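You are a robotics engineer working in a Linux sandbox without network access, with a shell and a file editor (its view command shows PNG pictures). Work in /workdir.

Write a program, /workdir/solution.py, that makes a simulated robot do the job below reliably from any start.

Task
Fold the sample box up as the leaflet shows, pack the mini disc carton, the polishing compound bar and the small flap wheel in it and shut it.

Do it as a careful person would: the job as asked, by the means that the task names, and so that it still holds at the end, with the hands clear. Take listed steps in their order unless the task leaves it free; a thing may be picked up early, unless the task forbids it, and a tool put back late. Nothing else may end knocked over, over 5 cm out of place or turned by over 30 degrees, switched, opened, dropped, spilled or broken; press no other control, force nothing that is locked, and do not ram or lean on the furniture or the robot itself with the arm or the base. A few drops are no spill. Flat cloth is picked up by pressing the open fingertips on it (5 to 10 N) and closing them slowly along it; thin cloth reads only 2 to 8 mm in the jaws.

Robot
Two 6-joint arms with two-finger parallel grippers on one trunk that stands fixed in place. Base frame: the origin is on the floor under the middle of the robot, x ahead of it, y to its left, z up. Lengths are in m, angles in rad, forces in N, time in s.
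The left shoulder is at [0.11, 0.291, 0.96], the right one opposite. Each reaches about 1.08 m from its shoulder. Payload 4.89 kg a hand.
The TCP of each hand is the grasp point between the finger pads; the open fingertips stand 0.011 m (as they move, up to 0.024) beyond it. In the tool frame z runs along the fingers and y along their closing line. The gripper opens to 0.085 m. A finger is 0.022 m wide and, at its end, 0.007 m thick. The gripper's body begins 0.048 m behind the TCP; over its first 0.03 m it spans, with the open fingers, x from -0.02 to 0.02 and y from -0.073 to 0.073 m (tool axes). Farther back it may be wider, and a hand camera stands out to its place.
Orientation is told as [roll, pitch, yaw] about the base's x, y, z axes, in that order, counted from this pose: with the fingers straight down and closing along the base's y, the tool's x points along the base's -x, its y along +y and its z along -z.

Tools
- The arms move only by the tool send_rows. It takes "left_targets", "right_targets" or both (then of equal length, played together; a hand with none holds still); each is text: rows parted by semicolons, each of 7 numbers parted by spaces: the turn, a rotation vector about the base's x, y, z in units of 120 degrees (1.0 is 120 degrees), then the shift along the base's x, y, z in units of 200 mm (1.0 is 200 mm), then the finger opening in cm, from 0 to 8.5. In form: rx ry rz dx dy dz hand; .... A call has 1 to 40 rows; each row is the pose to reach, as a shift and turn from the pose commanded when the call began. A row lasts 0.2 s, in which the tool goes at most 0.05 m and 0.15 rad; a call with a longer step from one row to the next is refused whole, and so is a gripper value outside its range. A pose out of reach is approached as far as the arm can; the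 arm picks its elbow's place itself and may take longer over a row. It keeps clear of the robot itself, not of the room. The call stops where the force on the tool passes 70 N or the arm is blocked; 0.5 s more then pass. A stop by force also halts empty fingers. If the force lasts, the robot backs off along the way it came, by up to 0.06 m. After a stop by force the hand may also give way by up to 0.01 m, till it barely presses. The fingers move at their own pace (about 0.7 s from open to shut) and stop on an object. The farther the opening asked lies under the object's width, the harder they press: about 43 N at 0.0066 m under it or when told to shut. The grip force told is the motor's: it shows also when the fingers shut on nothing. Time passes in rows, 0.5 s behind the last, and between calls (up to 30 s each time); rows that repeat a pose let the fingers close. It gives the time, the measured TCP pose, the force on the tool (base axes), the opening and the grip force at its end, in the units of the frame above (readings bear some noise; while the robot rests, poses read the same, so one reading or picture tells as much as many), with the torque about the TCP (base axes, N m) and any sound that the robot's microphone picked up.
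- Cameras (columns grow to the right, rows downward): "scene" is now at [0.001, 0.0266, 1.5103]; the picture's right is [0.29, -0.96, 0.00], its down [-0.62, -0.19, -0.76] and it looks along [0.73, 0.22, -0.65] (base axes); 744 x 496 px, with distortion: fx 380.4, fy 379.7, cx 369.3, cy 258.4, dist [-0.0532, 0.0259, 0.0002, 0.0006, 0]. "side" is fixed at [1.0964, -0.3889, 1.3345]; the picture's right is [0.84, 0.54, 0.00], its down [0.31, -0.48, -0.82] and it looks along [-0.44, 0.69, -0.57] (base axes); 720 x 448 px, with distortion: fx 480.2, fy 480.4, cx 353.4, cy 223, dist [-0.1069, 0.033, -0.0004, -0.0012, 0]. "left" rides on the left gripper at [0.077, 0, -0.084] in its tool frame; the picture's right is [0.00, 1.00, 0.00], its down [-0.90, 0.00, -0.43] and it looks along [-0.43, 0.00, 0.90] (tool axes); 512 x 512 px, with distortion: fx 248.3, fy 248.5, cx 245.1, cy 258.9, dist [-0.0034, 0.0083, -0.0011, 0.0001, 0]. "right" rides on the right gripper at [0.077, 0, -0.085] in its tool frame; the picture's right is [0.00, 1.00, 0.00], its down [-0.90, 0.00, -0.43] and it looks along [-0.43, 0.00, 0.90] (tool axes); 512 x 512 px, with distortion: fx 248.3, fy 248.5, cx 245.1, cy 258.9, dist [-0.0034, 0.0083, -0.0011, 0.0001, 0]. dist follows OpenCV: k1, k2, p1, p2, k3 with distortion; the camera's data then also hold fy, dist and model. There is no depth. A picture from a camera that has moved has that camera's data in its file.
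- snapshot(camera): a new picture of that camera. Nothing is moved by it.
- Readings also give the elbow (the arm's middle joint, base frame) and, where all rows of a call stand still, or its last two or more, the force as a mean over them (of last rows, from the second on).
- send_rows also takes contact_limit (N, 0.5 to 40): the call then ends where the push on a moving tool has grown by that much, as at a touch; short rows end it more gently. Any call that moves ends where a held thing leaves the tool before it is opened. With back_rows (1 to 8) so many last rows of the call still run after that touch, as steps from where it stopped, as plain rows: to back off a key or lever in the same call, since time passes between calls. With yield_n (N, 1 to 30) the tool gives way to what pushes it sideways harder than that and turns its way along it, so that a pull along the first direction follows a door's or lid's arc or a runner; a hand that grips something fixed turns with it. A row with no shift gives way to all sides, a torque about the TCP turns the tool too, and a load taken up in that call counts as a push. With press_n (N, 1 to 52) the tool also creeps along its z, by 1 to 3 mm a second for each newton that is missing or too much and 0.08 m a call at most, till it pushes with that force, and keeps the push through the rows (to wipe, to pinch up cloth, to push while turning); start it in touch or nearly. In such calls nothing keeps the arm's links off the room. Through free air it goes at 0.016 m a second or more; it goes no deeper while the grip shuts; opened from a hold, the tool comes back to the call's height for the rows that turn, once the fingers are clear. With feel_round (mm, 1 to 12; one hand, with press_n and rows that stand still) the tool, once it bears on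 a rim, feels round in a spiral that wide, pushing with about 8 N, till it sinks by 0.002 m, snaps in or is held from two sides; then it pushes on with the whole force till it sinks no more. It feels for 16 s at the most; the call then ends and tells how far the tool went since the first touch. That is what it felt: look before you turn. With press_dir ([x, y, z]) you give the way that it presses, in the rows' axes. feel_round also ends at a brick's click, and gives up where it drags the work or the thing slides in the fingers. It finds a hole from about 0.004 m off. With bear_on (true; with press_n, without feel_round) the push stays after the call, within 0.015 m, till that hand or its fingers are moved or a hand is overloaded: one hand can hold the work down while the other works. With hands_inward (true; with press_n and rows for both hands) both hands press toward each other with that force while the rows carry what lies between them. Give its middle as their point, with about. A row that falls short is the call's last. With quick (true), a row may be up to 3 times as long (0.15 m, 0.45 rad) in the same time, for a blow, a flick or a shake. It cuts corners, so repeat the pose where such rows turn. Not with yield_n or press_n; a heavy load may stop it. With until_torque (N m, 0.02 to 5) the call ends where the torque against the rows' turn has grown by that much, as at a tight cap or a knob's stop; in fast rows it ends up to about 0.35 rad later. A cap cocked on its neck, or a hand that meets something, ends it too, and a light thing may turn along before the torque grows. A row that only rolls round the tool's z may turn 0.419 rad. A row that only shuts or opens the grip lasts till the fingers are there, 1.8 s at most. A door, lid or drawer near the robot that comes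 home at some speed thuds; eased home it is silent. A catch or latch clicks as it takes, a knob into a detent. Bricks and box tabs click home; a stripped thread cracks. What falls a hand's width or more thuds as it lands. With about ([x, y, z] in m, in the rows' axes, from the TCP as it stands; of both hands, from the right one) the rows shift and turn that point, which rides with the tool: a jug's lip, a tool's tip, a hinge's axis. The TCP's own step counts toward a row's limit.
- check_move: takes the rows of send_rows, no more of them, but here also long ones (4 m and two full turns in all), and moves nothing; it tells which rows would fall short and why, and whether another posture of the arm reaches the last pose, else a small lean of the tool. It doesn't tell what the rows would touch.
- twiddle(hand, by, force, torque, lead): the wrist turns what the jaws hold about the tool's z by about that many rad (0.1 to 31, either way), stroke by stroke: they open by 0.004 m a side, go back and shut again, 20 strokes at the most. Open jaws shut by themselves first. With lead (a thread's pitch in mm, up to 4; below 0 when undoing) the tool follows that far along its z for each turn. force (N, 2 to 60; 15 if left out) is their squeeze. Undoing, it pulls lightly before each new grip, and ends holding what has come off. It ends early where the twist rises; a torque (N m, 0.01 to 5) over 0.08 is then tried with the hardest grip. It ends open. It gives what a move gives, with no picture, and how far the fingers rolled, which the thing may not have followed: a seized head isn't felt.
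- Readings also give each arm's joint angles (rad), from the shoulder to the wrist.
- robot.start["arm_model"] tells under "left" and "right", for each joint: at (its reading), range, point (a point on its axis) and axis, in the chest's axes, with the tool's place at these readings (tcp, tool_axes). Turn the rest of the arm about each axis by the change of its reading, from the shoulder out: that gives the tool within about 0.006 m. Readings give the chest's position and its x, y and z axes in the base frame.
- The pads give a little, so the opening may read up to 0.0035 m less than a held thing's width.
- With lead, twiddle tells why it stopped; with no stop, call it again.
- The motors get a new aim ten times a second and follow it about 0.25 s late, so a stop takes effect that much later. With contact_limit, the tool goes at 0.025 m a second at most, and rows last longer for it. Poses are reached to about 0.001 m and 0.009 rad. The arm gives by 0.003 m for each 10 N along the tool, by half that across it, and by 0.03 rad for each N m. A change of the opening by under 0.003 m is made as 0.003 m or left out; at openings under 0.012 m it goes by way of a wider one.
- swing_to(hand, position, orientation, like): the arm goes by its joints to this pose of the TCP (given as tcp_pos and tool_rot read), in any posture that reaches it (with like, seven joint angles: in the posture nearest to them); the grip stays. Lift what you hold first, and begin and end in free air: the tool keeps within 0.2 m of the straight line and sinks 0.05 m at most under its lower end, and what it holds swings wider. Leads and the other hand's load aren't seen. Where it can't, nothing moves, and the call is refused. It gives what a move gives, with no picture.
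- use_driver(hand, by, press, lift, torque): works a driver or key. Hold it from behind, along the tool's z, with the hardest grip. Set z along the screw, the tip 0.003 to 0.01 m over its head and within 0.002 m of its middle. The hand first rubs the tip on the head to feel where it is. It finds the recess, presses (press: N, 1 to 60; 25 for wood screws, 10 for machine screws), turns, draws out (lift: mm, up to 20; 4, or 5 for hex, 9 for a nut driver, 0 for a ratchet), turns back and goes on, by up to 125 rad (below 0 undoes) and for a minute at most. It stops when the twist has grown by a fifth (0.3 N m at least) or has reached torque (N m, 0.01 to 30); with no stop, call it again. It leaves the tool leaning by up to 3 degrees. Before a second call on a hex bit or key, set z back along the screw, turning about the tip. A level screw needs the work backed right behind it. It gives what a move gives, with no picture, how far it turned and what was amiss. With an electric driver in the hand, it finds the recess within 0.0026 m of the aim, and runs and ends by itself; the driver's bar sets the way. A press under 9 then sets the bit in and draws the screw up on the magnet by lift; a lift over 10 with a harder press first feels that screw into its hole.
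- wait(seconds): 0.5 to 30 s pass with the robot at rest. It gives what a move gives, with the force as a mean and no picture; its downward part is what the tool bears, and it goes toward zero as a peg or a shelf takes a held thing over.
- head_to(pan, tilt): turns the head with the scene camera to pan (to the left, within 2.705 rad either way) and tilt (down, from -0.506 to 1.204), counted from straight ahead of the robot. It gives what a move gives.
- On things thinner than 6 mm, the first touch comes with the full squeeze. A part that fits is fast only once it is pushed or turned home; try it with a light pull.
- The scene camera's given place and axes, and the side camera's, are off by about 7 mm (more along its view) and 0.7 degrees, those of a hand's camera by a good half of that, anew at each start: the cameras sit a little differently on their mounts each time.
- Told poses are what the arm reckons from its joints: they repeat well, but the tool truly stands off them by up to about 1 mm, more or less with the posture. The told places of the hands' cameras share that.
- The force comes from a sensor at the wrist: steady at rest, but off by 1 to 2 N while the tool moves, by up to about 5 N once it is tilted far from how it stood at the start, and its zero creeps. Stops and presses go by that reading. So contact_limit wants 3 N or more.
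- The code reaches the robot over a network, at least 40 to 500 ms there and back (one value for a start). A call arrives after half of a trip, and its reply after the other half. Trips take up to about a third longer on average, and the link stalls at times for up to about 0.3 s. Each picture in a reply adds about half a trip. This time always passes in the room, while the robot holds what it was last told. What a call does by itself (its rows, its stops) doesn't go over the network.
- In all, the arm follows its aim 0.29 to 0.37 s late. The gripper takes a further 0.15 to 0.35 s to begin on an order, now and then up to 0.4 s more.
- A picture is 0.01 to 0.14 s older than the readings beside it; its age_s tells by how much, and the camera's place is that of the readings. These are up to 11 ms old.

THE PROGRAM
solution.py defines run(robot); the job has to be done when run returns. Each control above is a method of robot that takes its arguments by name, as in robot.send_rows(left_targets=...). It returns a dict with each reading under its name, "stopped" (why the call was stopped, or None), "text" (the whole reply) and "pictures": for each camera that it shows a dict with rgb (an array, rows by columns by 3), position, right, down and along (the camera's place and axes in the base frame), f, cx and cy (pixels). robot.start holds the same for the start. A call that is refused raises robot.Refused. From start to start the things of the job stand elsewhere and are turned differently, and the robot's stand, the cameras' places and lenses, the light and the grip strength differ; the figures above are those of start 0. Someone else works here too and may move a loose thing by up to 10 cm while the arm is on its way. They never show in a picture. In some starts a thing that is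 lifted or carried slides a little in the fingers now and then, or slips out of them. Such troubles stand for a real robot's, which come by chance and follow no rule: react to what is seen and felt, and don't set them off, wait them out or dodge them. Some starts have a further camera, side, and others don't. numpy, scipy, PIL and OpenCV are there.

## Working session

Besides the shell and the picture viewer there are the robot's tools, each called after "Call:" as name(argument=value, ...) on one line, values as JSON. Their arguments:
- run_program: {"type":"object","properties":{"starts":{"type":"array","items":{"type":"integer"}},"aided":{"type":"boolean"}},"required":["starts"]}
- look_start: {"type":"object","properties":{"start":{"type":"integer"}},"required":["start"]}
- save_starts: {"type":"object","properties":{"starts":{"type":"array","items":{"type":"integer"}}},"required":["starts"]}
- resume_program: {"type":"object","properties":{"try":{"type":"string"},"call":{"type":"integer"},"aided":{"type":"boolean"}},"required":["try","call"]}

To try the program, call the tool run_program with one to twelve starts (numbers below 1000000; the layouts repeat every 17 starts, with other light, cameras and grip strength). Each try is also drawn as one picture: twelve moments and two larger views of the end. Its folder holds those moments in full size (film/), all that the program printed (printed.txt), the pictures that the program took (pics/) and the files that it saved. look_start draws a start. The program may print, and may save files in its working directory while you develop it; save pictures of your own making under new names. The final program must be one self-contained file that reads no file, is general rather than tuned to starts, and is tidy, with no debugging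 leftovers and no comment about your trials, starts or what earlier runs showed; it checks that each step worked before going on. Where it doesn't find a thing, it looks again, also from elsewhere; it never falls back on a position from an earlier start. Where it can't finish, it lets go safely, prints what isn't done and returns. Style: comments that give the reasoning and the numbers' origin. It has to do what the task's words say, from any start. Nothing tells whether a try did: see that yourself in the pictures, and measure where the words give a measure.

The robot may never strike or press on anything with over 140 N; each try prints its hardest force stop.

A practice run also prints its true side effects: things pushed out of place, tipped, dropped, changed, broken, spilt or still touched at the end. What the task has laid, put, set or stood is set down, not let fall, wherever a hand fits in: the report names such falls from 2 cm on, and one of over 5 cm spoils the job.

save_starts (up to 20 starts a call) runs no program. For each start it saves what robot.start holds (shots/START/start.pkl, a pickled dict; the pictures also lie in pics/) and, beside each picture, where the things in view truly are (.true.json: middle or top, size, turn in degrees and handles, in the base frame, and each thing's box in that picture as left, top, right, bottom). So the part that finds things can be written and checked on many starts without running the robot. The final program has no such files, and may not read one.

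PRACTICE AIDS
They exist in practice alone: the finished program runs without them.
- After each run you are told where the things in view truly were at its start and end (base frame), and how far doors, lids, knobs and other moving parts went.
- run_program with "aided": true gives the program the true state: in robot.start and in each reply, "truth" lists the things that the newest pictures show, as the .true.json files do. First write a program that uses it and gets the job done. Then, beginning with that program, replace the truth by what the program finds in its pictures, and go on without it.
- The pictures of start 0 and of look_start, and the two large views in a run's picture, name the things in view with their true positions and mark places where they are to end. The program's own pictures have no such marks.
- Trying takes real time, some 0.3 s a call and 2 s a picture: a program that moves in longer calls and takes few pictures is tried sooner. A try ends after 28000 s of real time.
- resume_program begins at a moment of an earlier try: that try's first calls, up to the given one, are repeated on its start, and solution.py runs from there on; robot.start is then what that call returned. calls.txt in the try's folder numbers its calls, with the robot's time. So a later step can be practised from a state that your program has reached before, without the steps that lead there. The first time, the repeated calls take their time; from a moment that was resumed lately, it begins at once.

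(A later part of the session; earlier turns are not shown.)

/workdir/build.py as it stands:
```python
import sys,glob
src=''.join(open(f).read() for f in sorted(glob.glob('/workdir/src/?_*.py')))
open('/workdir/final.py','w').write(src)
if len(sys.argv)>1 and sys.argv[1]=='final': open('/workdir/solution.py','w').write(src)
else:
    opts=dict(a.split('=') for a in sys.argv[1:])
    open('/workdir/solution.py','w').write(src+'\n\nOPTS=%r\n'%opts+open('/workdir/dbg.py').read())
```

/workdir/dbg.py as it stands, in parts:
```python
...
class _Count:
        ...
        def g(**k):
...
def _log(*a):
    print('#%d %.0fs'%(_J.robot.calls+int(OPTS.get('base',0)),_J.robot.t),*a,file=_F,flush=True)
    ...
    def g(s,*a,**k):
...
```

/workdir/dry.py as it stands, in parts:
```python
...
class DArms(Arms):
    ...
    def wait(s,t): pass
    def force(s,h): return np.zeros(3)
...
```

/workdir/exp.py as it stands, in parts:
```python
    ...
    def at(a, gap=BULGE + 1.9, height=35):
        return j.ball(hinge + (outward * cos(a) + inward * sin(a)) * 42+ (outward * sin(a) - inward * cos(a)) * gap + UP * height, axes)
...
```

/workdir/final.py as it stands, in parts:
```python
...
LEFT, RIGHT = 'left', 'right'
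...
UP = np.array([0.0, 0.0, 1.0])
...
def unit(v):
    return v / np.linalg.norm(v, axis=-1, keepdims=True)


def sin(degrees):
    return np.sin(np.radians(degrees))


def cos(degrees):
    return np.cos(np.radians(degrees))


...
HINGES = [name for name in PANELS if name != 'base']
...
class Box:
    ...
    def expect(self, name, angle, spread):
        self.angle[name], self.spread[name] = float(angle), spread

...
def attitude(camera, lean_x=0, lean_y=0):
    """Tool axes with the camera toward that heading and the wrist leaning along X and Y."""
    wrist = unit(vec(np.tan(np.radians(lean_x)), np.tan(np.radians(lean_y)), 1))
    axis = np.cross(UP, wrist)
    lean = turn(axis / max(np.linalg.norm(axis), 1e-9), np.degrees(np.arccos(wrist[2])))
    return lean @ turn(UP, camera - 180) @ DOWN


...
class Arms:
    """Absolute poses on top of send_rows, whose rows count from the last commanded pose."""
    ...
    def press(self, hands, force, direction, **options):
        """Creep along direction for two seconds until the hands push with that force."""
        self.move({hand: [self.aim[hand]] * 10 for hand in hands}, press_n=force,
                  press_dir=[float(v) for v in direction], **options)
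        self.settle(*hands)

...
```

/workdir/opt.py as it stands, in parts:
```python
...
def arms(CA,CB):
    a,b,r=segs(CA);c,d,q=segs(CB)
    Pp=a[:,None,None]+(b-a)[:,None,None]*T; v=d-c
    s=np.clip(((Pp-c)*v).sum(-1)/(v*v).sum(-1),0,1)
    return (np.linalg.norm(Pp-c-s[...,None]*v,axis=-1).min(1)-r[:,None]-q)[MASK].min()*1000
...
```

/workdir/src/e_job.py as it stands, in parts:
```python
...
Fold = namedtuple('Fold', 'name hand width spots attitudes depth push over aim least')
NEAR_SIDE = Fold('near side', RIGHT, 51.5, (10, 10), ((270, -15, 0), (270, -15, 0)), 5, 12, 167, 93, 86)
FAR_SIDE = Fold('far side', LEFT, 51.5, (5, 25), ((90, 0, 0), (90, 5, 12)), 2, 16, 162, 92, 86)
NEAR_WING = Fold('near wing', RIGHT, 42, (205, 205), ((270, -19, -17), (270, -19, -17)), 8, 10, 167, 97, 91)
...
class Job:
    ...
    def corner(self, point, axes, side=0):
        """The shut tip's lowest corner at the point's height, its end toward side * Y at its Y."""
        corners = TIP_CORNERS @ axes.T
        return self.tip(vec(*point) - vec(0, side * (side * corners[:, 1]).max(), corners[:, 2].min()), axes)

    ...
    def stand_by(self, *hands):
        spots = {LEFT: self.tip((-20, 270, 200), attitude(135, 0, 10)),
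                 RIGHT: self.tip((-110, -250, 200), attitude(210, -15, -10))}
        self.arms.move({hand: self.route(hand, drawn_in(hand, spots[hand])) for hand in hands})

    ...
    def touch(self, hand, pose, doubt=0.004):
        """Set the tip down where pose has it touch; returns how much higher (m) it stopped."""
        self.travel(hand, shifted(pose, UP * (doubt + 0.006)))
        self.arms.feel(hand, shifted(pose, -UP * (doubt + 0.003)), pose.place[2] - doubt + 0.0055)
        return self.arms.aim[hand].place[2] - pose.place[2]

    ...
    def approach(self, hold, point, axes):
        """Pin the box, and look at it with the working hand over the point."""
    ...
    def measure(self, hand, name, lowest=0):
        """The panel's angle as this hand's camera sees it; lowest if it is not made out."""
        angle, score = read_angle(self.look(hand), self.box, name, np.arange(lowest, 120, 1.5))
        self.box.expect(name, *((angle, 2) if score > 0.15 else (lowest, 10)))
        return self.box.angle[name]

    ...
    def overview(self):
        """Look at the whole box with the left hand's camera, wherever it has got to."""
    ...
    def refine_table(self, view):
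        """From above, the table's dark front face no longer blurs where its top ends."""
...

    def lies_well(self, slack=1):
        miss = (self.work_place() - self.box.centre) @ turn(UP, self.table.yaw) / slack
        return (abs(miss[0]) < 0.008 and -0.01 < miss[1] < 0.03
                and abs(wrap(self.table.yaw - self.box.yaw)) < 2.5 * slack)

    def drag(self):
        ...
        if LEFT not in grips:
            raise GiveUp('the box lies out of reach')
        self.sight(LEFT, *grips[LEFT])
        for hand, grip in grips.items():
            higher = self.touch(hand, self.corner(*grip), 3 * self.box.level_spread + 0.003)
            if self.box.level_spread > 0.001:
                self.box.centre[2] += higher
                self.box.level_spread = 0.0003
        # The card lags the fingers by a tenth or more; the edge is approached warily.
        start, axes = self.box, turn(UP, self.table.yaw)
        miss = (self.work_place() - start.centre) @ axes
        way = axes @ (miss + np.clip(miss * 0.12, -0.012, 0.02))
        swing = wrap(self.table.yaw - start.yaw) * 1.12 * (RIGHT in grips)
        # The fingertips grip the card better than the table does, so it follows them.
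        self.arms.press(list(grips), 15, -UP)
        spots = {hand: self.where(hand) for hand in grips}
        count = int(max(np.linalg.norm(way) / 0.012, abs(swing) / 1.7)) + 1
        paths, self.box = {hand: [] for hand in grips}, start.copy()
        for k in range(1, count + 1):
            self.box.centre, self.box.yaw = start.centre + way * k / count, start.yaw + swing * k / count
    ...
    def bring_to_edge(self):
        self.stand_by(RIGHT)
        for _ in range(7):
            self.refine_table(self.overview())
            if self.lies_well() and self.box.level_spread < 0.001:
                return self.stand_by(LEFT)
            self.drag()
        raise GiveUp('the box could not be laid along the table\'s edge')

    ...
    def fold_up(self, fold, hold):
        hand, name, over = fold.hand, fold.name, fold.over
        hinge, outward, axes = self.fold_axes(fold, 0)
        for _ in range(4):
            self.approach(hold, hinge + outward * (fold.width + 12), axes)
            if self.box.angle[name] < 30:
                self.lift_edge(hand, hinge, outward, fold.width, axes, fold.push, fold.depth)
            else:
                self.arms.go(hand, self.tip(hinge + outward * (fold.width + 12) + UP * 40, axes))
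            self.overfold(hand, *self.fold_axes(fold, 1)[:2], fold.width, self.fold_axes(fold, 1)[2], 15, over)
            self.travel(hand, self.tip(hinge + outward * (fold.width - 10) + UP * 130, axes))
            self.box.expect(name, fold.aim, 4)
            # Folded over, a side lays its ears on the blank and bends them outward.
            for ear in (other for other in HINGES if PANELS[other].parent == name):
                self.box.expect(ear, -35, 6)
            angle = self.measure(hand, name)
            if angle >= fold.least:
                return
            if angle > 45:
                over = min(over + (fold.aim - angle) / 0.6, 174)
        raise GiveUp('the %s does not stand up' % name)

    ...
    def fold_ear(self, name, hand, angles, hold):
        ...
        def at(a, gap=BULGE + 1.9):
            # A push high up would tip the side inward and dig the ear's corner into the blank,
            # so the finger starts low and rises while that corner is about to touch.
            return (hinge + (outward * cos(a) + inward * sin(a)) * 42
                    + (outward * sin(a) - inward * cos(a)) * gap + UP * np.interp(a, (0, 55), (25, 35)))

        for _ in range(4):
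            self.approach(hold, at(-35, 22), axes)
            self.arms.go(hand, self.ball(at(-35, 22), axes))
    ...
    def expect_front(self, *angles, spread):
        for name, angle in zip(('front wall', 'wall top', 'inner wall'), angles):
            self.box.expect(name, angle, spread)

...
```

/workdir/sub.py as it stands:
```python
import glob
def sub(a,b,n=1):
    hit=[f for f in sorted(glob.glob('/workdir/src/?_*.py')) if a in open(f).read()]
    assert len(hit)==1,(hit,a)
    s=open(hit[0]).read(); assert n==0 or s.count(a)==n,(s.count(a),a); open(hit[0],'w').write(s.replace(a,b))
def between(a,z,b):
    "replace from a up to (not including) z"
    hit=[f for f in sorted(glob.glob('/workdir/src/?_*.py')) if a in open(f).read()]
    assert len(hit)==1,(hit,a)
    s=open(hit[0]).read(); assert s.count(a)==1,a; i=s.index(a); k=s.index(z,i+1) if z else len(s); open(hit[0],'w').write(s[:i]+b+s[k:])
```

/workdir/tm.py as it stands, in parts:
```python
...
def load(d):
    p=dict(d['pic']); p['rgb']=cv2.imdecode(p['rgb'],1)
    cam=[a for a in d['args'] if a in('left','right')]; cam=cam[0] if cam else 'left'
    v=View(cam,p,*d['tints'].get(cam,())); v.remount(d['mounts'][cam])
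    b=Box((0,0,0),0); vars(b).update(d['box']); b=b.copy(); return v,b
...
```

View /workdir/runs/061_start4/film.png

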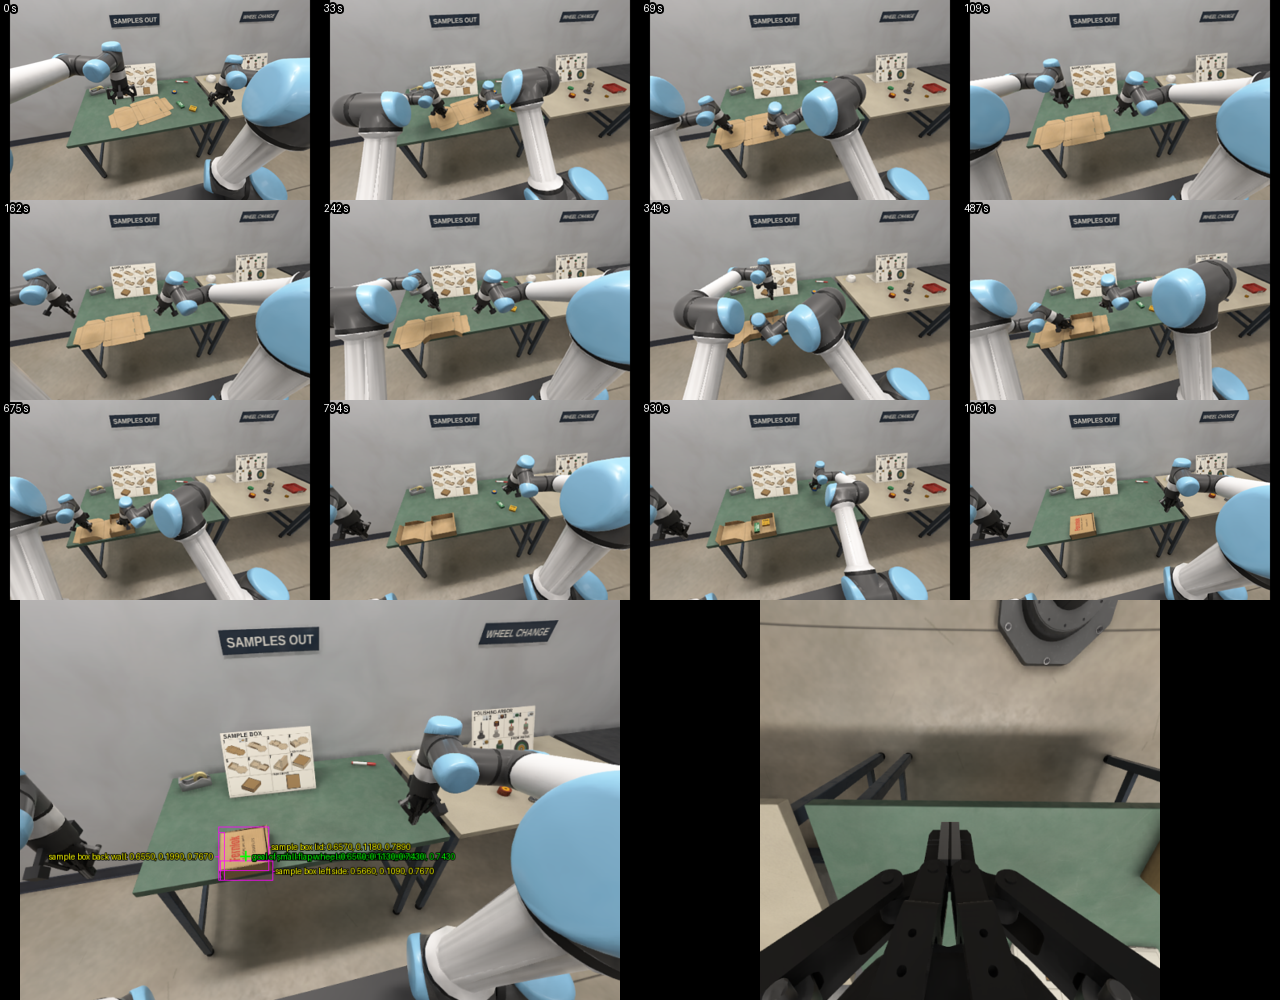

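```bash
cd /workdir; sed -n '/far front ear/,/near front ear/p' runs/061_start10/log.txt | cut -c1-150; echo; sed -n '/STEP 4/,/STEP 5/p;/END/p' runs/061_start30/log.txt | cut -c1-170 | tail -9; grep END runs/061_start{11,12,14}/log.txt | cut -c1-200;  echo; grep -E "refine|drag|STEP" runs/061_start8/log.txt | cut -c1-120
```

```text
#127 298s measure left far front ear -45 -> 87  err [1.5, -1.9, -0.5] -0.7 y1.2 | ffe=86 
#131 306s look right ->   err [0.8, 1.4, -0.5] 0.0 y1.2 |  
#133 311s touch right -> -0.0006721  err [0.9, 1.4, -0.5] -0.0 y1.2 |  
#134 314s hold r(-10, -55) ->  z-2.2 err [0.9, 1.4, -0.5] -0.0 y1.2 |  
#136 316s look left ->   err [-0.6, -2.3, -0.5] -0.1 y1.2 |  
#141 325s measure left near back ear -45 -> 3  err [-0.4, -2.6, -0.5] -0.2 y0.5 | nbe=7 
#143 328s look left ->   err [-0.4, -2.7, -0.5] -0.1 y0.5 |  
#148 336s measure left near back ear -45 -> 10.5  err [-0.2, -2.5, -0.5] -0.0 y-0.2 | nbe=12 
#150 339s look left ->   err [-0.8, -2.7, -0.5] 0.1 y-0.2 |  
#155 349s measure left near back ear -45 -> 12  err [-0.2, -1.5, -0.5] -0.4 y-0.2 | nbe=14 
#157 352s look left ->   err [-0.5, -2.3, -0.5] -0.3 y-0.2 |  
#160 369s   dwell [[-0.0, 1.0, -1.0], [0.0, -1.0, 24.0]] err [-0.9, -2.4, -0.5] -0.1 y-0.4 | ns=88 nbe=153
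#164 375s measure left near back ear -45 -> 90  err [-0.7, -1.9, -0.5] -0.3 y-0.4 | nbe=91 
#168 383s look left ->   err [1.0, -1.6, -0.5] -0.6 y-0.6 |  
#170 388s touch left -> -0.0001662  err [1.0, -1.6, -0.5] -0.6 y-0.6 |  
#171 391s hold l(0, 32) ->  z-2.3 err [1.0, -1.6, -0.5] -0.6 y-0.6 |  
#173 394s look right ->   err [-0.6, -0.0, -0.5] -0.2 y-0.7 |  
#176 412s   dwell [[-5.0, 0.0, 35.0], [0.0, -1.0, -0.0]] err [-0.7, -0.1, -0.5] -0.1 y-0.7 | ns=86 nfe=149
#180 417s measure right near front ear -45 -> 88.5  err [0.7, 0.8, -0.5] -0.2 y-0.7 | nfe=89 

#167 405s   dwell [[-8.0, -2.0, 47.0], [-0.0, 1.0, 12.0]] err [-0.4, -2.3, -0.8] -0.2 y-0.5 | A=90 B=99 C=29 ns=91 nfe=90 fs=91 ffe=90
#168 408s raise_front ->   err [-0.4, -2.3, -0.8] -0.2 y-0.5 | A=52 B=57 C=14 nfe=88 ffe=88 
#169 408s measure right front wall -> 54  err [0.8, -2.8, -0.8] -0.2 y-0.5 |  
#171 413s look right ->   err [2.0, -3.4, -0.8] -0.5 y-0.5 |  
#183 437s tuck_front 0 ->   err [2.1, 2.0, -0.8] 0.1 y-1.1 | A=90 B=80 C=99 nfe=90 ffe=90 
#184 437s measure right front wall -> 88.5  err [1.8, -0.8, -0.8] -0.3 y-1.1 |  
#189 446s touch right 0.006 -> 0.0002739  err [1.6, -2.0, -0.8] -0.4 y-0.9 |  
#193 456s == STEP 5 fold_wings
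#366 836s END err [1.0, -0.6, -0.8] -0.3 y0.6 | bw=88 lid=94 ns=90 nbe=90 nw=96 fbe=90
runs/061_start11/log.txt:#366 788s END err [-0.0, 1.8, -0.9] -0.2 y1.1 | bw=88 lid=94 ns=90 nbe=91 nw=97 fbe=90
runs/061_start12/log.txt:#350 782s END err [-1.0, 1.8, -1.0] -0.4 y-0.3 | bw=88 lid=94 ns=90 nbe=91 nw=96 fbe=90
runs/061_start14/log.txt:#372 903s END err [0.5, 0.7, -1.5] -0.5 y1.0 | bw=88 lid=94 ns=90 nbe=90 nw=95 fbe=90

#0 0s == STEP 0 find_blank
#1 0s == STEP 1 place_blank
#4 6s refine_table ->  1.0 0.553 0.49 err [6.7, -1.6, 0.0] 0.1 y6.6 |  
#18 40s drag ->   err [-38.7, 47.7, -1.3] -5.5 y4.7 |  
#20 43s refine_table ->  1.0 0.553 0.49 err [6.3, -1.0, -1.3] 0.1 y4.7 |  
#31 67s drag ->   err [-12.2, 6.1, -1.3] -3.3 y2.7 |  
#33 70s refine_table ->  1.0 0.553 0.49 err [6.7, -1.2, -1.3] 0.1 y2.7 |  
#44 93s drag ->   err [-4.2, 1.1, -1.3] -2.0 y1.6 |  
#46 96s refine_table ->  1.0 0.553 0.49 err [6.4, -0.8, -1.3] 0.1 y1.5 |  
#57 120s drag ->   err [-1.5, 0.6, -1.3] -1.4 y1.2 |  
#59 122s refine_table ->  1.0 0.553 0.49 err [6.1, -0.9, -1.3] 0.1 y1.2 |  
#74 161s == STEP 2 fold_sides
#116 270s == STEP 3 fold_ears
#172 423s == STEP 4 fold_front
#219 522s == STEP 5 fold_wings
#246 588s refine_table ->  1.0 0.553 0.49 err [5.6, -0.9, -1.3] -0.1 y2.0 |  
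#257 612s drag ->   err [-6.6, -0.8, -1.3] -1.5 y1.3 |  
#259 615s refine_table ->  1.0 0.553 0.49 err [5.2, -0.9, -1.3] -0.1 y1.3 |  
#270 638s drag ->   err [-3.6, 0.0, -1.3] -1.3 y1.2 |  
#272 641s refine_table ->  1.0 0.553 0.49 err [5.5, -0.2, -1.3] -0.1 y1.3 |  
#283 665s drag ->   err [-2.1, 0.2, -1.3] -1.2 y1.1 |  
#285 667s refine_table ->  1.0 0.553 0.49 err [4.8, -0.4, -1.3] -0.1 y1.1 |  
#321 761s == STEP 6 pack
#385 876s == STEP 7 shut
```

```bash
cd /workdir; python3 - <<'EOF'
import pickle,glob,numpy as np
for f in sorted(glob.glob('runs/061_*/data.pkl'))+sorted(glob.glob('runs/059_*/data.pkl')):
    D=pickle.load(open(f,'rb')); o=[]
    for e in D:
        if e['tag']=='measure' and e['true'] and ('ear' in e['args'][1] or 'side' in e['args'][1] or 'front' in e['args'][1]):
            a=e['true']['angle']; o.append('%s %.0f/%.0f'%(''.join(w[0] for w in e['args'][1].split()),a['near side'],a['far side']))
    last=[e['true']['angle'] for e in D if e['true'] and not np.isnan(e['true']['angle']['inner wall']+e['true']['angle']['wall top']+e['true']['angle']['front wall'])][-1]
    print(f[5:-9],' '.join(o),'| ABC %.1f %.1f %.1f'%(last['front wall'],last['wall top'],last['inner wall']))
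EOF
sed -n '/touch right 0.006/,+4p' runs/061_start30/log.txt | cut -c1-150
```

```text
061_start10 ns 94/0 fs 94/94 fbe 94/88 ffe 94/85 nbe 93/85 nbe 93/85 nbe 93/85 nbe 87/85 nfe 85/85 fw 90/90 fw 90/90 nw 90/90 | ABC 89.4 90.4 88.8
061_start11 ns 93/0 fs 93/93 fbe 93/87 ffe 93/85 nbe 86/85 nfe 84/85 fw 90/90 fw 90/90 nw 90/90 | ABC 89.4 89.8 89.4
061_start12 ns 93/0 fs 93/93 fbe 93/87 ffe 93/84 nbe 86/84 nfe 84/84 fw 90/90 fw 90/90 nw 90/90 | ABC 89.4 89.5 89.7
061_start14 ns 94/0 fs 94/93 fbe 94/87 ffe 94/84 nbe 86/84 nfe 85/84 fw 90/90 fw 90/90 nw 90/90 | ABC 89.4 90.1 89.1
061_start15 ns 94/0 fs 94/93 fbe 94/88 ffe 94/83 nbe 87/83 nfe 85/83 fw 91/91 fw 91/90 nw 90/90 | ABC 89.4 89.6 89.6
061_start16 ns 94/0 fs 93/93 fbe 93/88 ffe 93/84 nbe 86/84 nfe 85/84 fw 90/90 fw 90/90 nw 90/90 | ABC 89.4 89.9 89.3
061_start19 ns 94/0 fs 94/92 fbe 94/86 ffe 94/83 nbe 87/83 nfe 85/83 fw 90/90 fw 90/90 nw 90/90 | ABC 89.4 90.1 89.1
061_start30 ns 94/0 fs 94/93 fbe 94/87 ffe 94/84 nbe 87/84 nfe 85/84 fw 91/91 fw 91/90 nw 91/90 | ABC 89.4 90.3 88.9
061_start4 ns 93/0 fs 93/92 fbe 93/86 ffe 93/84 nbe 87/84 nfe 85/84 fw 90/90 fw 90/90 nw 90/90 | ABC 89.4 90.3 88.9
061_start5 ns 94/0 fs 94/92 fbe 94/87 ffe 94/84 nbe 86/84 nfe 85/84 fw 91/90 fw 91/90 nw 90/90 | ABC 89.4 90.0 89.2
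061_start8 ns 94/0 fs 94/92 fbe 94/86 ffe 94/84 nbe 87/84 nfe 86/84 fw 90/90 fw 90/90 nw 90/90 | ABC 89.4 89.7 89.5
061_start9 ns 94/0 fs 94/92 fbe 94/87 ffe 94/84 nbe 87/84 nfe 85/84 fw 90/90 fw 90/90 nw 90/90 | ABC 89.4 89.6 89.6
059_start1 ns 93/0 fs 93/91 fbe 93/85 ffe 93/83 nbe 86/83 nfe 84/83 fw 90/90 fw 90/90 nw 90/90 | ABC 89.4 90.0 89.2
059_start10 ns 94/0 fs 93/94 fbe 93/91 fbe 93/87 fbe 93/86 fbe 93/85 | ABC 0.0 -0.0 -0.0
059_start17 ns 94/0 fs 94/92 fbe 93/87 ffe 93/83 nbe 86/83 nfe 85/83 fw 90/90 fw 90/90 nw 90/90 | ABC 89.4 90.4 88.8
059_start24 ns 94/0 fs 94/93 fbe 94/87 ffe 94/84 nbe 87/84 nfe 86/84 fw 90/90 fw 90/90 nw 90/90 | ABC 89.4 90.6 88.6
059_start3 ns 94/0 fs 94/93 fbe 94/88 ffe 94/84 nbe 86/84 nfe 85/84 fw 90/90 fw 90/90 nw 90/90 | ABC 89.4 90.0 89.2
059_start6 ns 94/0 fs 94/89 fbe 94/84 ffe 94/82 nbe 87/82 nfe 85/82 fw 90/90 fw 90/90 nw 90/90 | ABC 89.4 89.3 89.9
#189 446s touch right 0.006 -> 0.0002739  err [1.6, -2.0, -0.8] -0.4 y-0.9 |  
#193 456s == STEP 5 fold_wings
#195 458s look left ->   err [-1.8, 1.2, -0.8] -0.5 y-0.8 | B=90 C=89 
#197 463s touch left -> -0.0002975  err [-1.8, 1.2, -0.8] -0.5 y-0.8 |  
#198 466s hold l(17, 285) ->  z-2.4 err [-1.8, 1.0, -0.8] -0.5 y-0.8 |  
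```

```bash
cd /workdir; python3 - <<'EOF'
from sub import *
sub("5, 12, 167, 93, 86)","5, 12, 162, 90, 85)")
sub("2, 16, 162, 92, 86)","2, 16, 158, 90, 85)")
between("""            # A push high up would tip the side inward""","""        for _ in range(4):
            self.approach(hold, at(-35, 22), axes)""","""            # A push high up would tip the side inward and dig the ear's corner into the blank,
            # so the finger starts low and far out, and rises while that corner is about to touch.
            radius, height = np.interp(a, (35, 75), (48, 42)), np.interp(a, (0, 55), (25, 35))
            return (hinge + (outward * cos(a) + inward * sin(a)) * radius
                    + (outward * sin(a) - inward * cos(a)) * gap + UP * height)

""")
sub("""        for _ in range(7):
            self.refine_table(self.overview())
            if self.lies_well() and""","""        for attempt in range(8):
            self.refine_table(self.overview())
            if self.lies_well(1 + max(attempt - 2, 0) / 4) and""")
sub("def lies_well(self, slack=1):","def lies_well(self, slack):")
sub("""        # The card lags the fingers by a tenth or more; the edge is approached warily.""",
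"""        # The card lags the fingers by a tenth or more, and by 3 mm as the arms give.""")
sub("way = axes @ (miss + np.clip(miss * 0.12, -0.012, 0.02))","way = axes @ (miss + np.clip(miss * 0.12 + 0.003 * unit(miss), -0.012, 0.02))")
EOF
cat >> exp.py <<'EOF'
def click1(j):
    tk=Arms.take
    def take(s,r):
        tk(s,r); T=j.robot.truth; g=lambda n:T.get(n,{}).get('now')
        _log([k for k in r if not k.startswith(('left_','right_','chest','head '))],str(r['stopped'])[:50],g('front wall'),g('wall top'),g('inner wall'),s.force(RIGHT))
    Arms.take=take
    for n in HINGES:
        if 'side' in n or 'ear' in n: j.box.expect(n,90,2)
    j.expect_front(90,85,95,spread=2); j.measure(RIGHT,'front wall'); j.arms.wait(0.5)
    j.touch(RIGHT, j.corner((0, -83, 54), attitude(270, -15, 0)), 0.006)
    j.arms.press([RIGHT], 25, -UP); j.arms.wait(1); j.stand_by(RIGHT); j.arms.wait(5)
EOF
sed -n 181,193p runs/061_start30/calls.txt | tr '\n' ';'
python3 build.py load=061_start30 first=4 last=4 base=183 exp=click1
```

```text
181 434.1 s send_rows;182 435.2 s send_rows;183 436.6 s send_rows;184 436.9 s snapshot;185 439.6 s send_rows;186 442.1 s send_rows;187 443.6 s send_rows;188 445.0 s send_rows;189 446.4 s send_rows;190 449.2 s send_rows;191 450.7 s send_rows;192 452.3 s send_rows;193 456.2 s send_rows;
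```

Call:
resume_program(try="061_start30", call=183, aided=true)

```text
start 30: the program ran to its end; ended at 462 s after 12 calls; force stops 0; side effects: sample box is still touched; picture: runs/062_start30/film.png
truly, at the start (base frame, m): sample box middle [0.73, -0.069, 0.741], turned -3.0 degrees; mini disc carton middle [0.683, -0.404, 0.75], turned 58.0 degrees; sample box inside top [0.73, -0.067, 0.743], turned -3.0 degrees; polishing compound bar middle [0.845, -0.463, 0.75], turned -105.0 degrees; small flap wheel middle [0.89, -0.325, 0.75], turned -159.0 degrees; sample box left back ear middle [0.619, 0.048, 0.741], turned to 0.0 degrees (shut 90.0, open 0.0); sample box left lid wing middle [0.635, 0.159, 0.741], turned to 0.0 degrees (shut 90.0, open 0.0); sample box back wall middle [0.736, 0.043, 0.741], turned to -0.0 degrees (shut 90.0, open 0.0); sample box lid middle [0.741, 0.15, 0.741], turned to 0.0 degrees (shut 90.0, open 0.0); sample box left side middle [0.613, -0.063, 0.741], turned to 0.0 degrees (shut 90.0, open 0.0); sample box lid flap middle [0.747, 0.252, 0.741], turned to 0.0 degrees (shut 90.0, open 0.0); sample box right back ear middle [0.853, 0.037, 0.741], turned to 0.0 degrees (shut 90.0, open 0.0); sample box right lid wing middle [0.848, 0.148, 0.741], turned to 0.0 degrees (shut 90.0, open 0.0); sample box right side middle [0.847, -0.075, 0.741], turned to 0.0 degrees (shut 90.0, open 0.0); sample box left front ear middle [0.608, -0.176, 0.741], turned to -0.0 degrees (shut 90.0, open 0.0); sample box front wall middle [0.725, -0.181, 0.741], turned to -0.0 degrees (shut 90.0, open 0.0)
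truly, at the end (base frame, m): sample box middle [0.673, 0.121, 0.741], turned -1.0 degrees; mini disc carton middle [0.683, -0.404, 0.75], turned 58.0 degrees; sample box inside top [0.673, 0.123, 0.743], turned -1.0 degrees; polishing compound bar middle [0.845, -0.463, 0.75], turned -105.0 degrees; small flap wheel middle [0.89, -0.325, 0.75], turned -159.0 degrees; sample box back wall middle [0.676, 0.234, 0.742], turned to 0.7 degrees (shut 90.0, open 0.0); sample box right back ear middle [0.738, 0.204, 0.767], turned to 88.4 degrees (shut 90.0, open 0.0); sample box left back ear middle [0.612, 0.205, 0.767], turned to 91.8 degrees (shut 90.0, open 0.0); sample box right side middle [0.764, 0.119, 0.767], turned to 90.5 degrees (shut 90.0, open 0.0); sample box left side middle [0.582, 0.124, 0.767], turned to 90.6 degrees (shut 90.0, open 0.0); sample box lid middle [0.678, 0.34, 0.742], turned to -0.8 degrees (shut 90.0, open 0.0); sample box inner wall middle [0.671, 0.042, 0.767], turned to 89.4 degrees (shut 90.0, open 0.0); sample box wall top middle [0.671, 0.038, 0.793], turned to 89.8 degrees (shut 90.0, open 0.0); sample box front wall middle [0.671, 0.034, 0.767], turned to 89.4 degrees (shut 90.0, open 0.0); sample box right lid wing middle [0.785, 0.341, 0.742], turned to 0.5 degrees (shut 90.0, open 0.0); sample box right front ear middle [0.733, 0.036, 0.767], turned to 89.6 degrees (shut 90.0, open 0.0)
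truly, parts that move: sample box left back ear turns from 90 (shut) to 0 (open) degrees: 0 at the start, -70.3 to 154.7 on the way, 91.8 at the end; sample box left lid wing turns from 90 (shut) to 0 (open) degrees: 0 at the start, 0 to 0.8 on the way, 0.6 at the end; sample box back wall turns from 90 (shut) to 0 (open) degrees: -0 at the start, -0 to 0.9 on the way, 0.7 at the end; sample box lid turns from 90 (shut) to 0 (open) degrees: 0 at the start, -1.1 to 0 on the way, -0.8 at the end; sample box left side turns from 90 (shut) to 0 (open) degrees: 0 at the start, -0.3 to 158.3 on the way, 90.6 at the end; sample box lid flap turns from 90 (shut) to 0 (open) degrees: 0 at the start, 0 to 0.5 on the way, 0.4 at the end; sample box right back ear turns from 90 (shut) to 0 (open) degrees: 0 at the start, -67.1 to 149.4 on the way, 88.4 at the end; sample box right lid wing turns from 90 (shut) to 0 (open) degrees: 0 at the start, 0 to 0.6 on the way, 0.5 at the end
```

```bash
cd /workdir; cut -c1-220 runs/062_start30/log.txt; for s in 11 12 14 15 16 19 4 5 8 9 10; do grep -B3 -A1 heard runs/061_start$s/log.txt | cut -c1-110 | sed -E 's/ err .*\|//' | tr -s ' ' | tr '\n' ';'; echo; done
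```

```text
#184 0s measure right front wall -> 88.5  err [1.0, -0.4, -0.8] -0.3 y-1.1 | A=90 B=80 C=99 ns=91 nfe=90 nbe=92 fs=90 ffe=90 fbe=88 
#185 439s ['stopped', 'text', 't', 'truth', 'pictures'] None 89.5 80.4 98.7 [-0.5 -0.4 -0.6]
#185 439s   dwell [[-5.0, -12.0, 49.0], [-0.0, -0.0, -1.0]] err [0.9, -0.9, -0.8] -0.5 y-1.0 | 
#186 440s ['stopped', 'text', 't', "right joints allow a turn about the tool's z of", 'truth', 'pictures'] None 89.5 80.4 98.7 [-0.3 -0.2  0. ]
#187 443s ['stopped', 'text', 't', "right joints allow a turn about the tool's z of", 'stopped in row 9 (right hand)', 'truth', 'pictures'] stopped in row 9 (right hand): the force on the to 89.5 80.4 98.7 [-0.7 -1.2  2.
#188 445s ['stopped', 'text', 't', "right joints allow a turn about the tool's z of", 'stopped in row 4 (right hand)', 'truth', 'pictures'] stopped in row 4 (right hand): the force on the to 89.5 80.4 98.7 [-0.9 -1.   1.
#189 446s ['stopped', 'text', 't', "right joints allow a turn about the tool's z of", 'stopped in row 3 (right hand)', 'truth', 'pictures'] stopped in row 3 (right hand): the force on the to 89.5 80.4 98.7 [-0.9 -1.   1.
#190 447s ['stopped', 'text', 't', "right joints allow a turn about the tool's z of", 'stopped in row 3 (right hand)', 'truth', 'pictures'] stopped in row 3 (right hand): the force on the to 89.5 80.4 98.7 [-1.3 -0.8  1.
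#190 447s touch right 0.006 -> 0.0002739  err [0.8, -1.4, -0.8] -0.4 y-1.0 |  
#191 450s ['stopped', 'text', 't', "right joints allow a turn about the tool's z of", 'truth', 'pictures'] None 90.5 89.6 89.5 [-4.5 -0.9 24.6]
#192 452s ['stopped', 'text', 't', 'truth', 'pictures'] None 90.5 89.7 89.5 [-4.5 -0.9 24.7]
#192 452s   dwell [[-5.0, -9.0, 48.0], [-4.0, -1.0, 25.0]] err [0.6, -1.5, -0.8] -0.5 y-0.9 | B=90 C=90
#193 453s ['stopped', 'text', 't', "right joints allow a turn about the tool's z of", 'truth', 'pictures'] None 89.4 89.8 89.4 [ 0.1 -0.4 -0.7]
#194 456s ['stopped', 'text', 't', "right joints allow a turn about the tool's z of", 'truth', 'pictures'] None 89.4 89.8 89.4 [ 0.1 -0.3 -0.5]
#195 462s ['stopped', 'text', 't', 'truth', 'pictures'] None 89.4 89.8 89.4 [ 0.1 -0.3 -0.4]
#195 462s   dwell [[-6.0, -8.0, 49.0], [0.0, -0.0, -0.0]] err [0.6, -2.2, -0.8] -0.5 y-0.9 | 
#195 462s END err [0.6, -2.2, -0.8] -0.5 y-0.9 | A=89 B=90 C=89 ns=91 nbe=92 fs=90 ffe=90 fbe=88
#171 391s look right -> ;#183 413s tuck_front 0 -> A=90 B=79 C=100 ffe=90 ;#184 413s measure right front wall -> 88.5 ;#186 418s heard: click, click;#189 422s touch right 0.006 -> 0.0007739 ;
#171 403s look right -> ;#183 427s tuck_front 0 -> A=90 B=79 C=100 ffe=90 ;#184 427s measure right front wall -> 88.5 ;#186 432s heard: click, click;#189 436s touch right 0.006 -> 0.0007739 B=81 ;
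#168 434s raise_front -> A=52 B=57 C=18 nfe=88 ffe=88 ;#169 434s measure right front wall -> 54 ;#171 439s look right -> ;#183 465s heard: click, click;#183 465s tuck_front 0 -> A=90 B=80 C=99 nfe=90 ffe=90 ;
#197 511s look right -> ;#209 538s tuck_front 0 -> A=90 B=80 C=99 ffe=90 ;#210 538s measure right front wall -> 88.5 ;#211 542s heard: click, click;#215 549s touch right 0.006 -> 0.0003739 ;
#197 460s look right -> ;#209 484s tuck_front 0 -> A=90 B=80 C=99 nfe=90 ;#210 484s measure right front wall -> 88.5 ;#212 489s heard: click, click;#215 494s touch right 0.006 -> -0.0001261 ;
#176 457s look right -> ;#188 483s tuck_front 0 -> A=90 B=80 C=99 ;#189 483s measure right front wall -> 88.5 ;#191 489s heard: click, click;#194 494s touch right 0.006 -> 0.001474 ;
#197 531s look right -> ;#209 559s tuck_front 0 -> A=90 B=80 C=100 ;#210 559s measure right front wall -> 88.5 ;#212 566s heard: click, click;#215 571s touch right 0.006 -> 0.0004739 ;
#184 485s look right -> ;#196 513s tuck_front 0 -> A=90 B=80 C=99 ffe=90 ;#197 513s measure right front wall -> 88.5 ;#199 519s heard: click, click;#202 524s touch right 0.006 -> 0.0007739 ;
#200 481s look right -> ;#212 506s tuck_front 0 -> A=90 B=80 C=99 nfe=90 ;#213 506s measure right front wall -> 88.5 ;#215 512s heard: click, click;#215 512s touch right 0.006 -> 0.001174 ;
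#184 427s look right -> ;#196 450s tuck_front 0 -> A=90 B=80 C=99 nfe=90 ;#197 450s measure right front wall -> 88.5 ;#199 455s heard: click, click;#202 459s touch right 0.006 -> 0.0006739 ;
#205 469s look right -> ;#217 492s tuck_front 0 -> A=90 B=80 C=99 ffe=90 ;#218 492s measure right front wall -> 88.5 ;#219 496s heard: click, click;#223 502s touch right 0.006 -> 0.0003739 ;
```

```bash
cd /workdir; cat >> exp.py <<'EOF'
def click2(j):
    _log(j.robot.start['text'][-300:].replace('\n',' | ') if 'heard' in j.robot.start['text'] else 'start: nothing heard')
    for k in range(3):
        j.arms.wait(0.5); T=j.robot.truth; _log([T.get(n,{}).get('now') for n in('front wall','wall top','inner wall')])
EOF
python3 build.py load=061_start30 first=4 last=4 base=183 exp=click2
```

```text
(no output)
```

Call:
resume_program(try="061_start30", call=183, aided=true)

```text
start 30: the program ran to its end; ended at 440 s after 3 calls; force stops 0; side effects: sample box is still touched; picture: runs/063_start30/film.png
truly, at the start (base frame, m): sample box middle [0.73, -0.069, 0.741], turned -3.0 degrees; mini disc carton middle [0.683, -0.404, 0.75], turned 58.0 degrees; sample box inside top [0.73, -0.067, 0.743], turned -3.0 degrees; polishing compound bar middle [0.845, -0.463, 0.75], turned -105.0 degrees; small flap wheel middle [0.89, -0.325, 0.75], turned -159.0 degrees; sample box left back ear middle [0.619, 0.048, 0.741], turned to 0.0 degrees (shut 90.0, open 0.0); sample box left lid wing middle [0.635, 0.159, 0.741], turned to 0.0 degrees (shut 90.0, open 0.0); sample box back wall middle [0.736, 0.043, 0.741], turned to -0.0 degrees (shut 90.0, open 0.0); sample box lid middle [0.741, 0.15, 0.741], turned to 0.0 degrees (shut 90.0, open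 0.0); sample box left side middle [0.613, -0.063, 0.741], turned to 0.0 degrees (shut 90.0, open 0.0); sample box lid flap middle [0.747, 0.252, 0.741], turned to 0.0 degrees (shut 90.0, open 0.0); sample box right back ear middle [0.853, 0.037, 0.741], turned to 0.0 degrees (shut 90.0, open 0.0); sample box right lid wing middle [0.848, 0.148, 0.741], turned to 0.0 degrees (shut 90.0, open 0.0); sample box right side middle [0.847, -0.075, 0.741], turned to 0.0 degrees (shut 90.0, open 0.0); sample box left front ear middle [0.608, -0.176, 0.741], turned to -0.0 degrees (shut 90.0, open 0.0); sample box front wall middle [0.725, -0.181, 0.741], turned to -0.0 degrees (shut 90.0, open 0.0)
truly, at the end (base frame, m): sample box middle [0.673, 0.12, 0.741], turned -1.0 degrees; mini disc carton middle [0.683, -0.404, 0.75], turned 58.0 degrees; sample box inside top [0.673, 0.122, 0.743], turned -1.0 degrees; polishing compound bar middle [0.845, -0.463, 0.75], turned -105.0 degrees; small flap wheel middle [0.89, -0.325, 0.75], turned -159.0 degrees; sample box back wall middle [0.675, 0.232, 0.742], turned to 0.8 degrees (shut 90.0, open 0.0); sample box right back ear middle [0.737, 0.203, 0.767], turned to 88.4 degrees (shut 90.0, open 0.0); sample box left back ear middle [0.612, 0.204, 0.767], turned to 91.9 degrees (shut 90.0, open 0.0); sample box right side middle [0.764, 0.118, 0.767], turned to 90.5 degrees (shut 90.0, open 0.0); sample box wall top middle [0.67, 0.037, 0.793], turned to 80.4 degrees (shut 90.0, open 0.0); sample box left side middle [0.581, 0.123, 0.767], turned to 90.6 degrees (shut 90.0, open 0.0); sample box lid middle [0.678, 0.339, 0.742], turned to -0.9 degrees (shut 90.0, open 0.0); sample box inner wall middle [0.67, 0.041, 0.769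], turned to 98.7 degrees (shut 90.0, open 0.0); sample box front wall middle [0.67, 0.033, 0.767], turned to 89.5 degrees (shut 90.0, open 0.0); sample box left front ear middle [0.608, 0.038, 0.767], turned to 89.6 degrees (shut 90.0, open 0.0); sample box right lid wing middle [0.785, 0.34, 0.742], turned to 0.5 degrees (shut 90.0, open 0.0)
truly, parts that move: sample box left back ear turns from 90 (shut) to 0 (open) degrees: 0 at the start, 0 to 91.9 on the way, 91.9 at the end; sample box left lid wing turns from 90 (shut) to 0 (open) degrees: 0 at the start, 0 to 0 on the way, 0 at the end; sample box back wall turns from 90 (shut) to 0 (open) degrees: -0 at the start, -0 to 0.8 on the way, 0.8 at the end; sample box lid turns from 90 (shut) to 0 (open) degrees: 0 at the start, -0.9 to 0 on the way, -0.9 at the end; sample box left side turns from 90 (shut) to 0 (open) degrees: 0 at the start, 0 to 90.6 on the way, 90.6 at the end; sample box lid flap turns from 90 (shut) to 0 (open) degrees: 0 at the start, 0 to 0 on the way, 0 at the end; sample box right back ear turns from 90 (shut) to 0 (open) degrees: 0 at the start, 0 to 88.4 on the way, 88.4 at the end; sample box right lid wing turns from 90 (shut) to 0 (open) degrees: 0 at the start, 0 to 0.5 on the way, 0.5 at the end
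```

```bash
cd /workdir; cut -c1-320 runs/063_start30/log.txt
```

```text
#183 0s start: nothing heard
#184 438s heard: click, click
#184 438s   dwell [[-5.0, -13.0, 49.0], [-1.0, -0.0, -1.0]] err [-2.0, 3.0, -0.8] 0.5 y-1.0 | A=90 B=80 C=99 ns=91 nfe=90 nbe=92 fs=90 fbe=88
#184 438s [89.5, 80.4, 98.7]
#185 439s   dwell [[-5.0, -12.0, 49.0], [-0.0, -0.0, -1.0]] err [-2.0, 2.6, -0.8] 0.4 y-1.0 | 
#185 439s [89.5, 80.4, 98.7]
#186 440s   dwell [[-5.0, -12.0, 49.0], [-0.0, -0.0, -0.0]] err [-2.1, 2.3, -0.8] 0.5 y-1.0 | 
#186 440s [89.5, 80.4, 98.7]
#186 440s END err [-2.1, 2.3, -0.8] 0.5 y-1.0 | A=90 B=80 C=99 ns=91 nfe=90 nbe=92 fs=90 fbe=88
```

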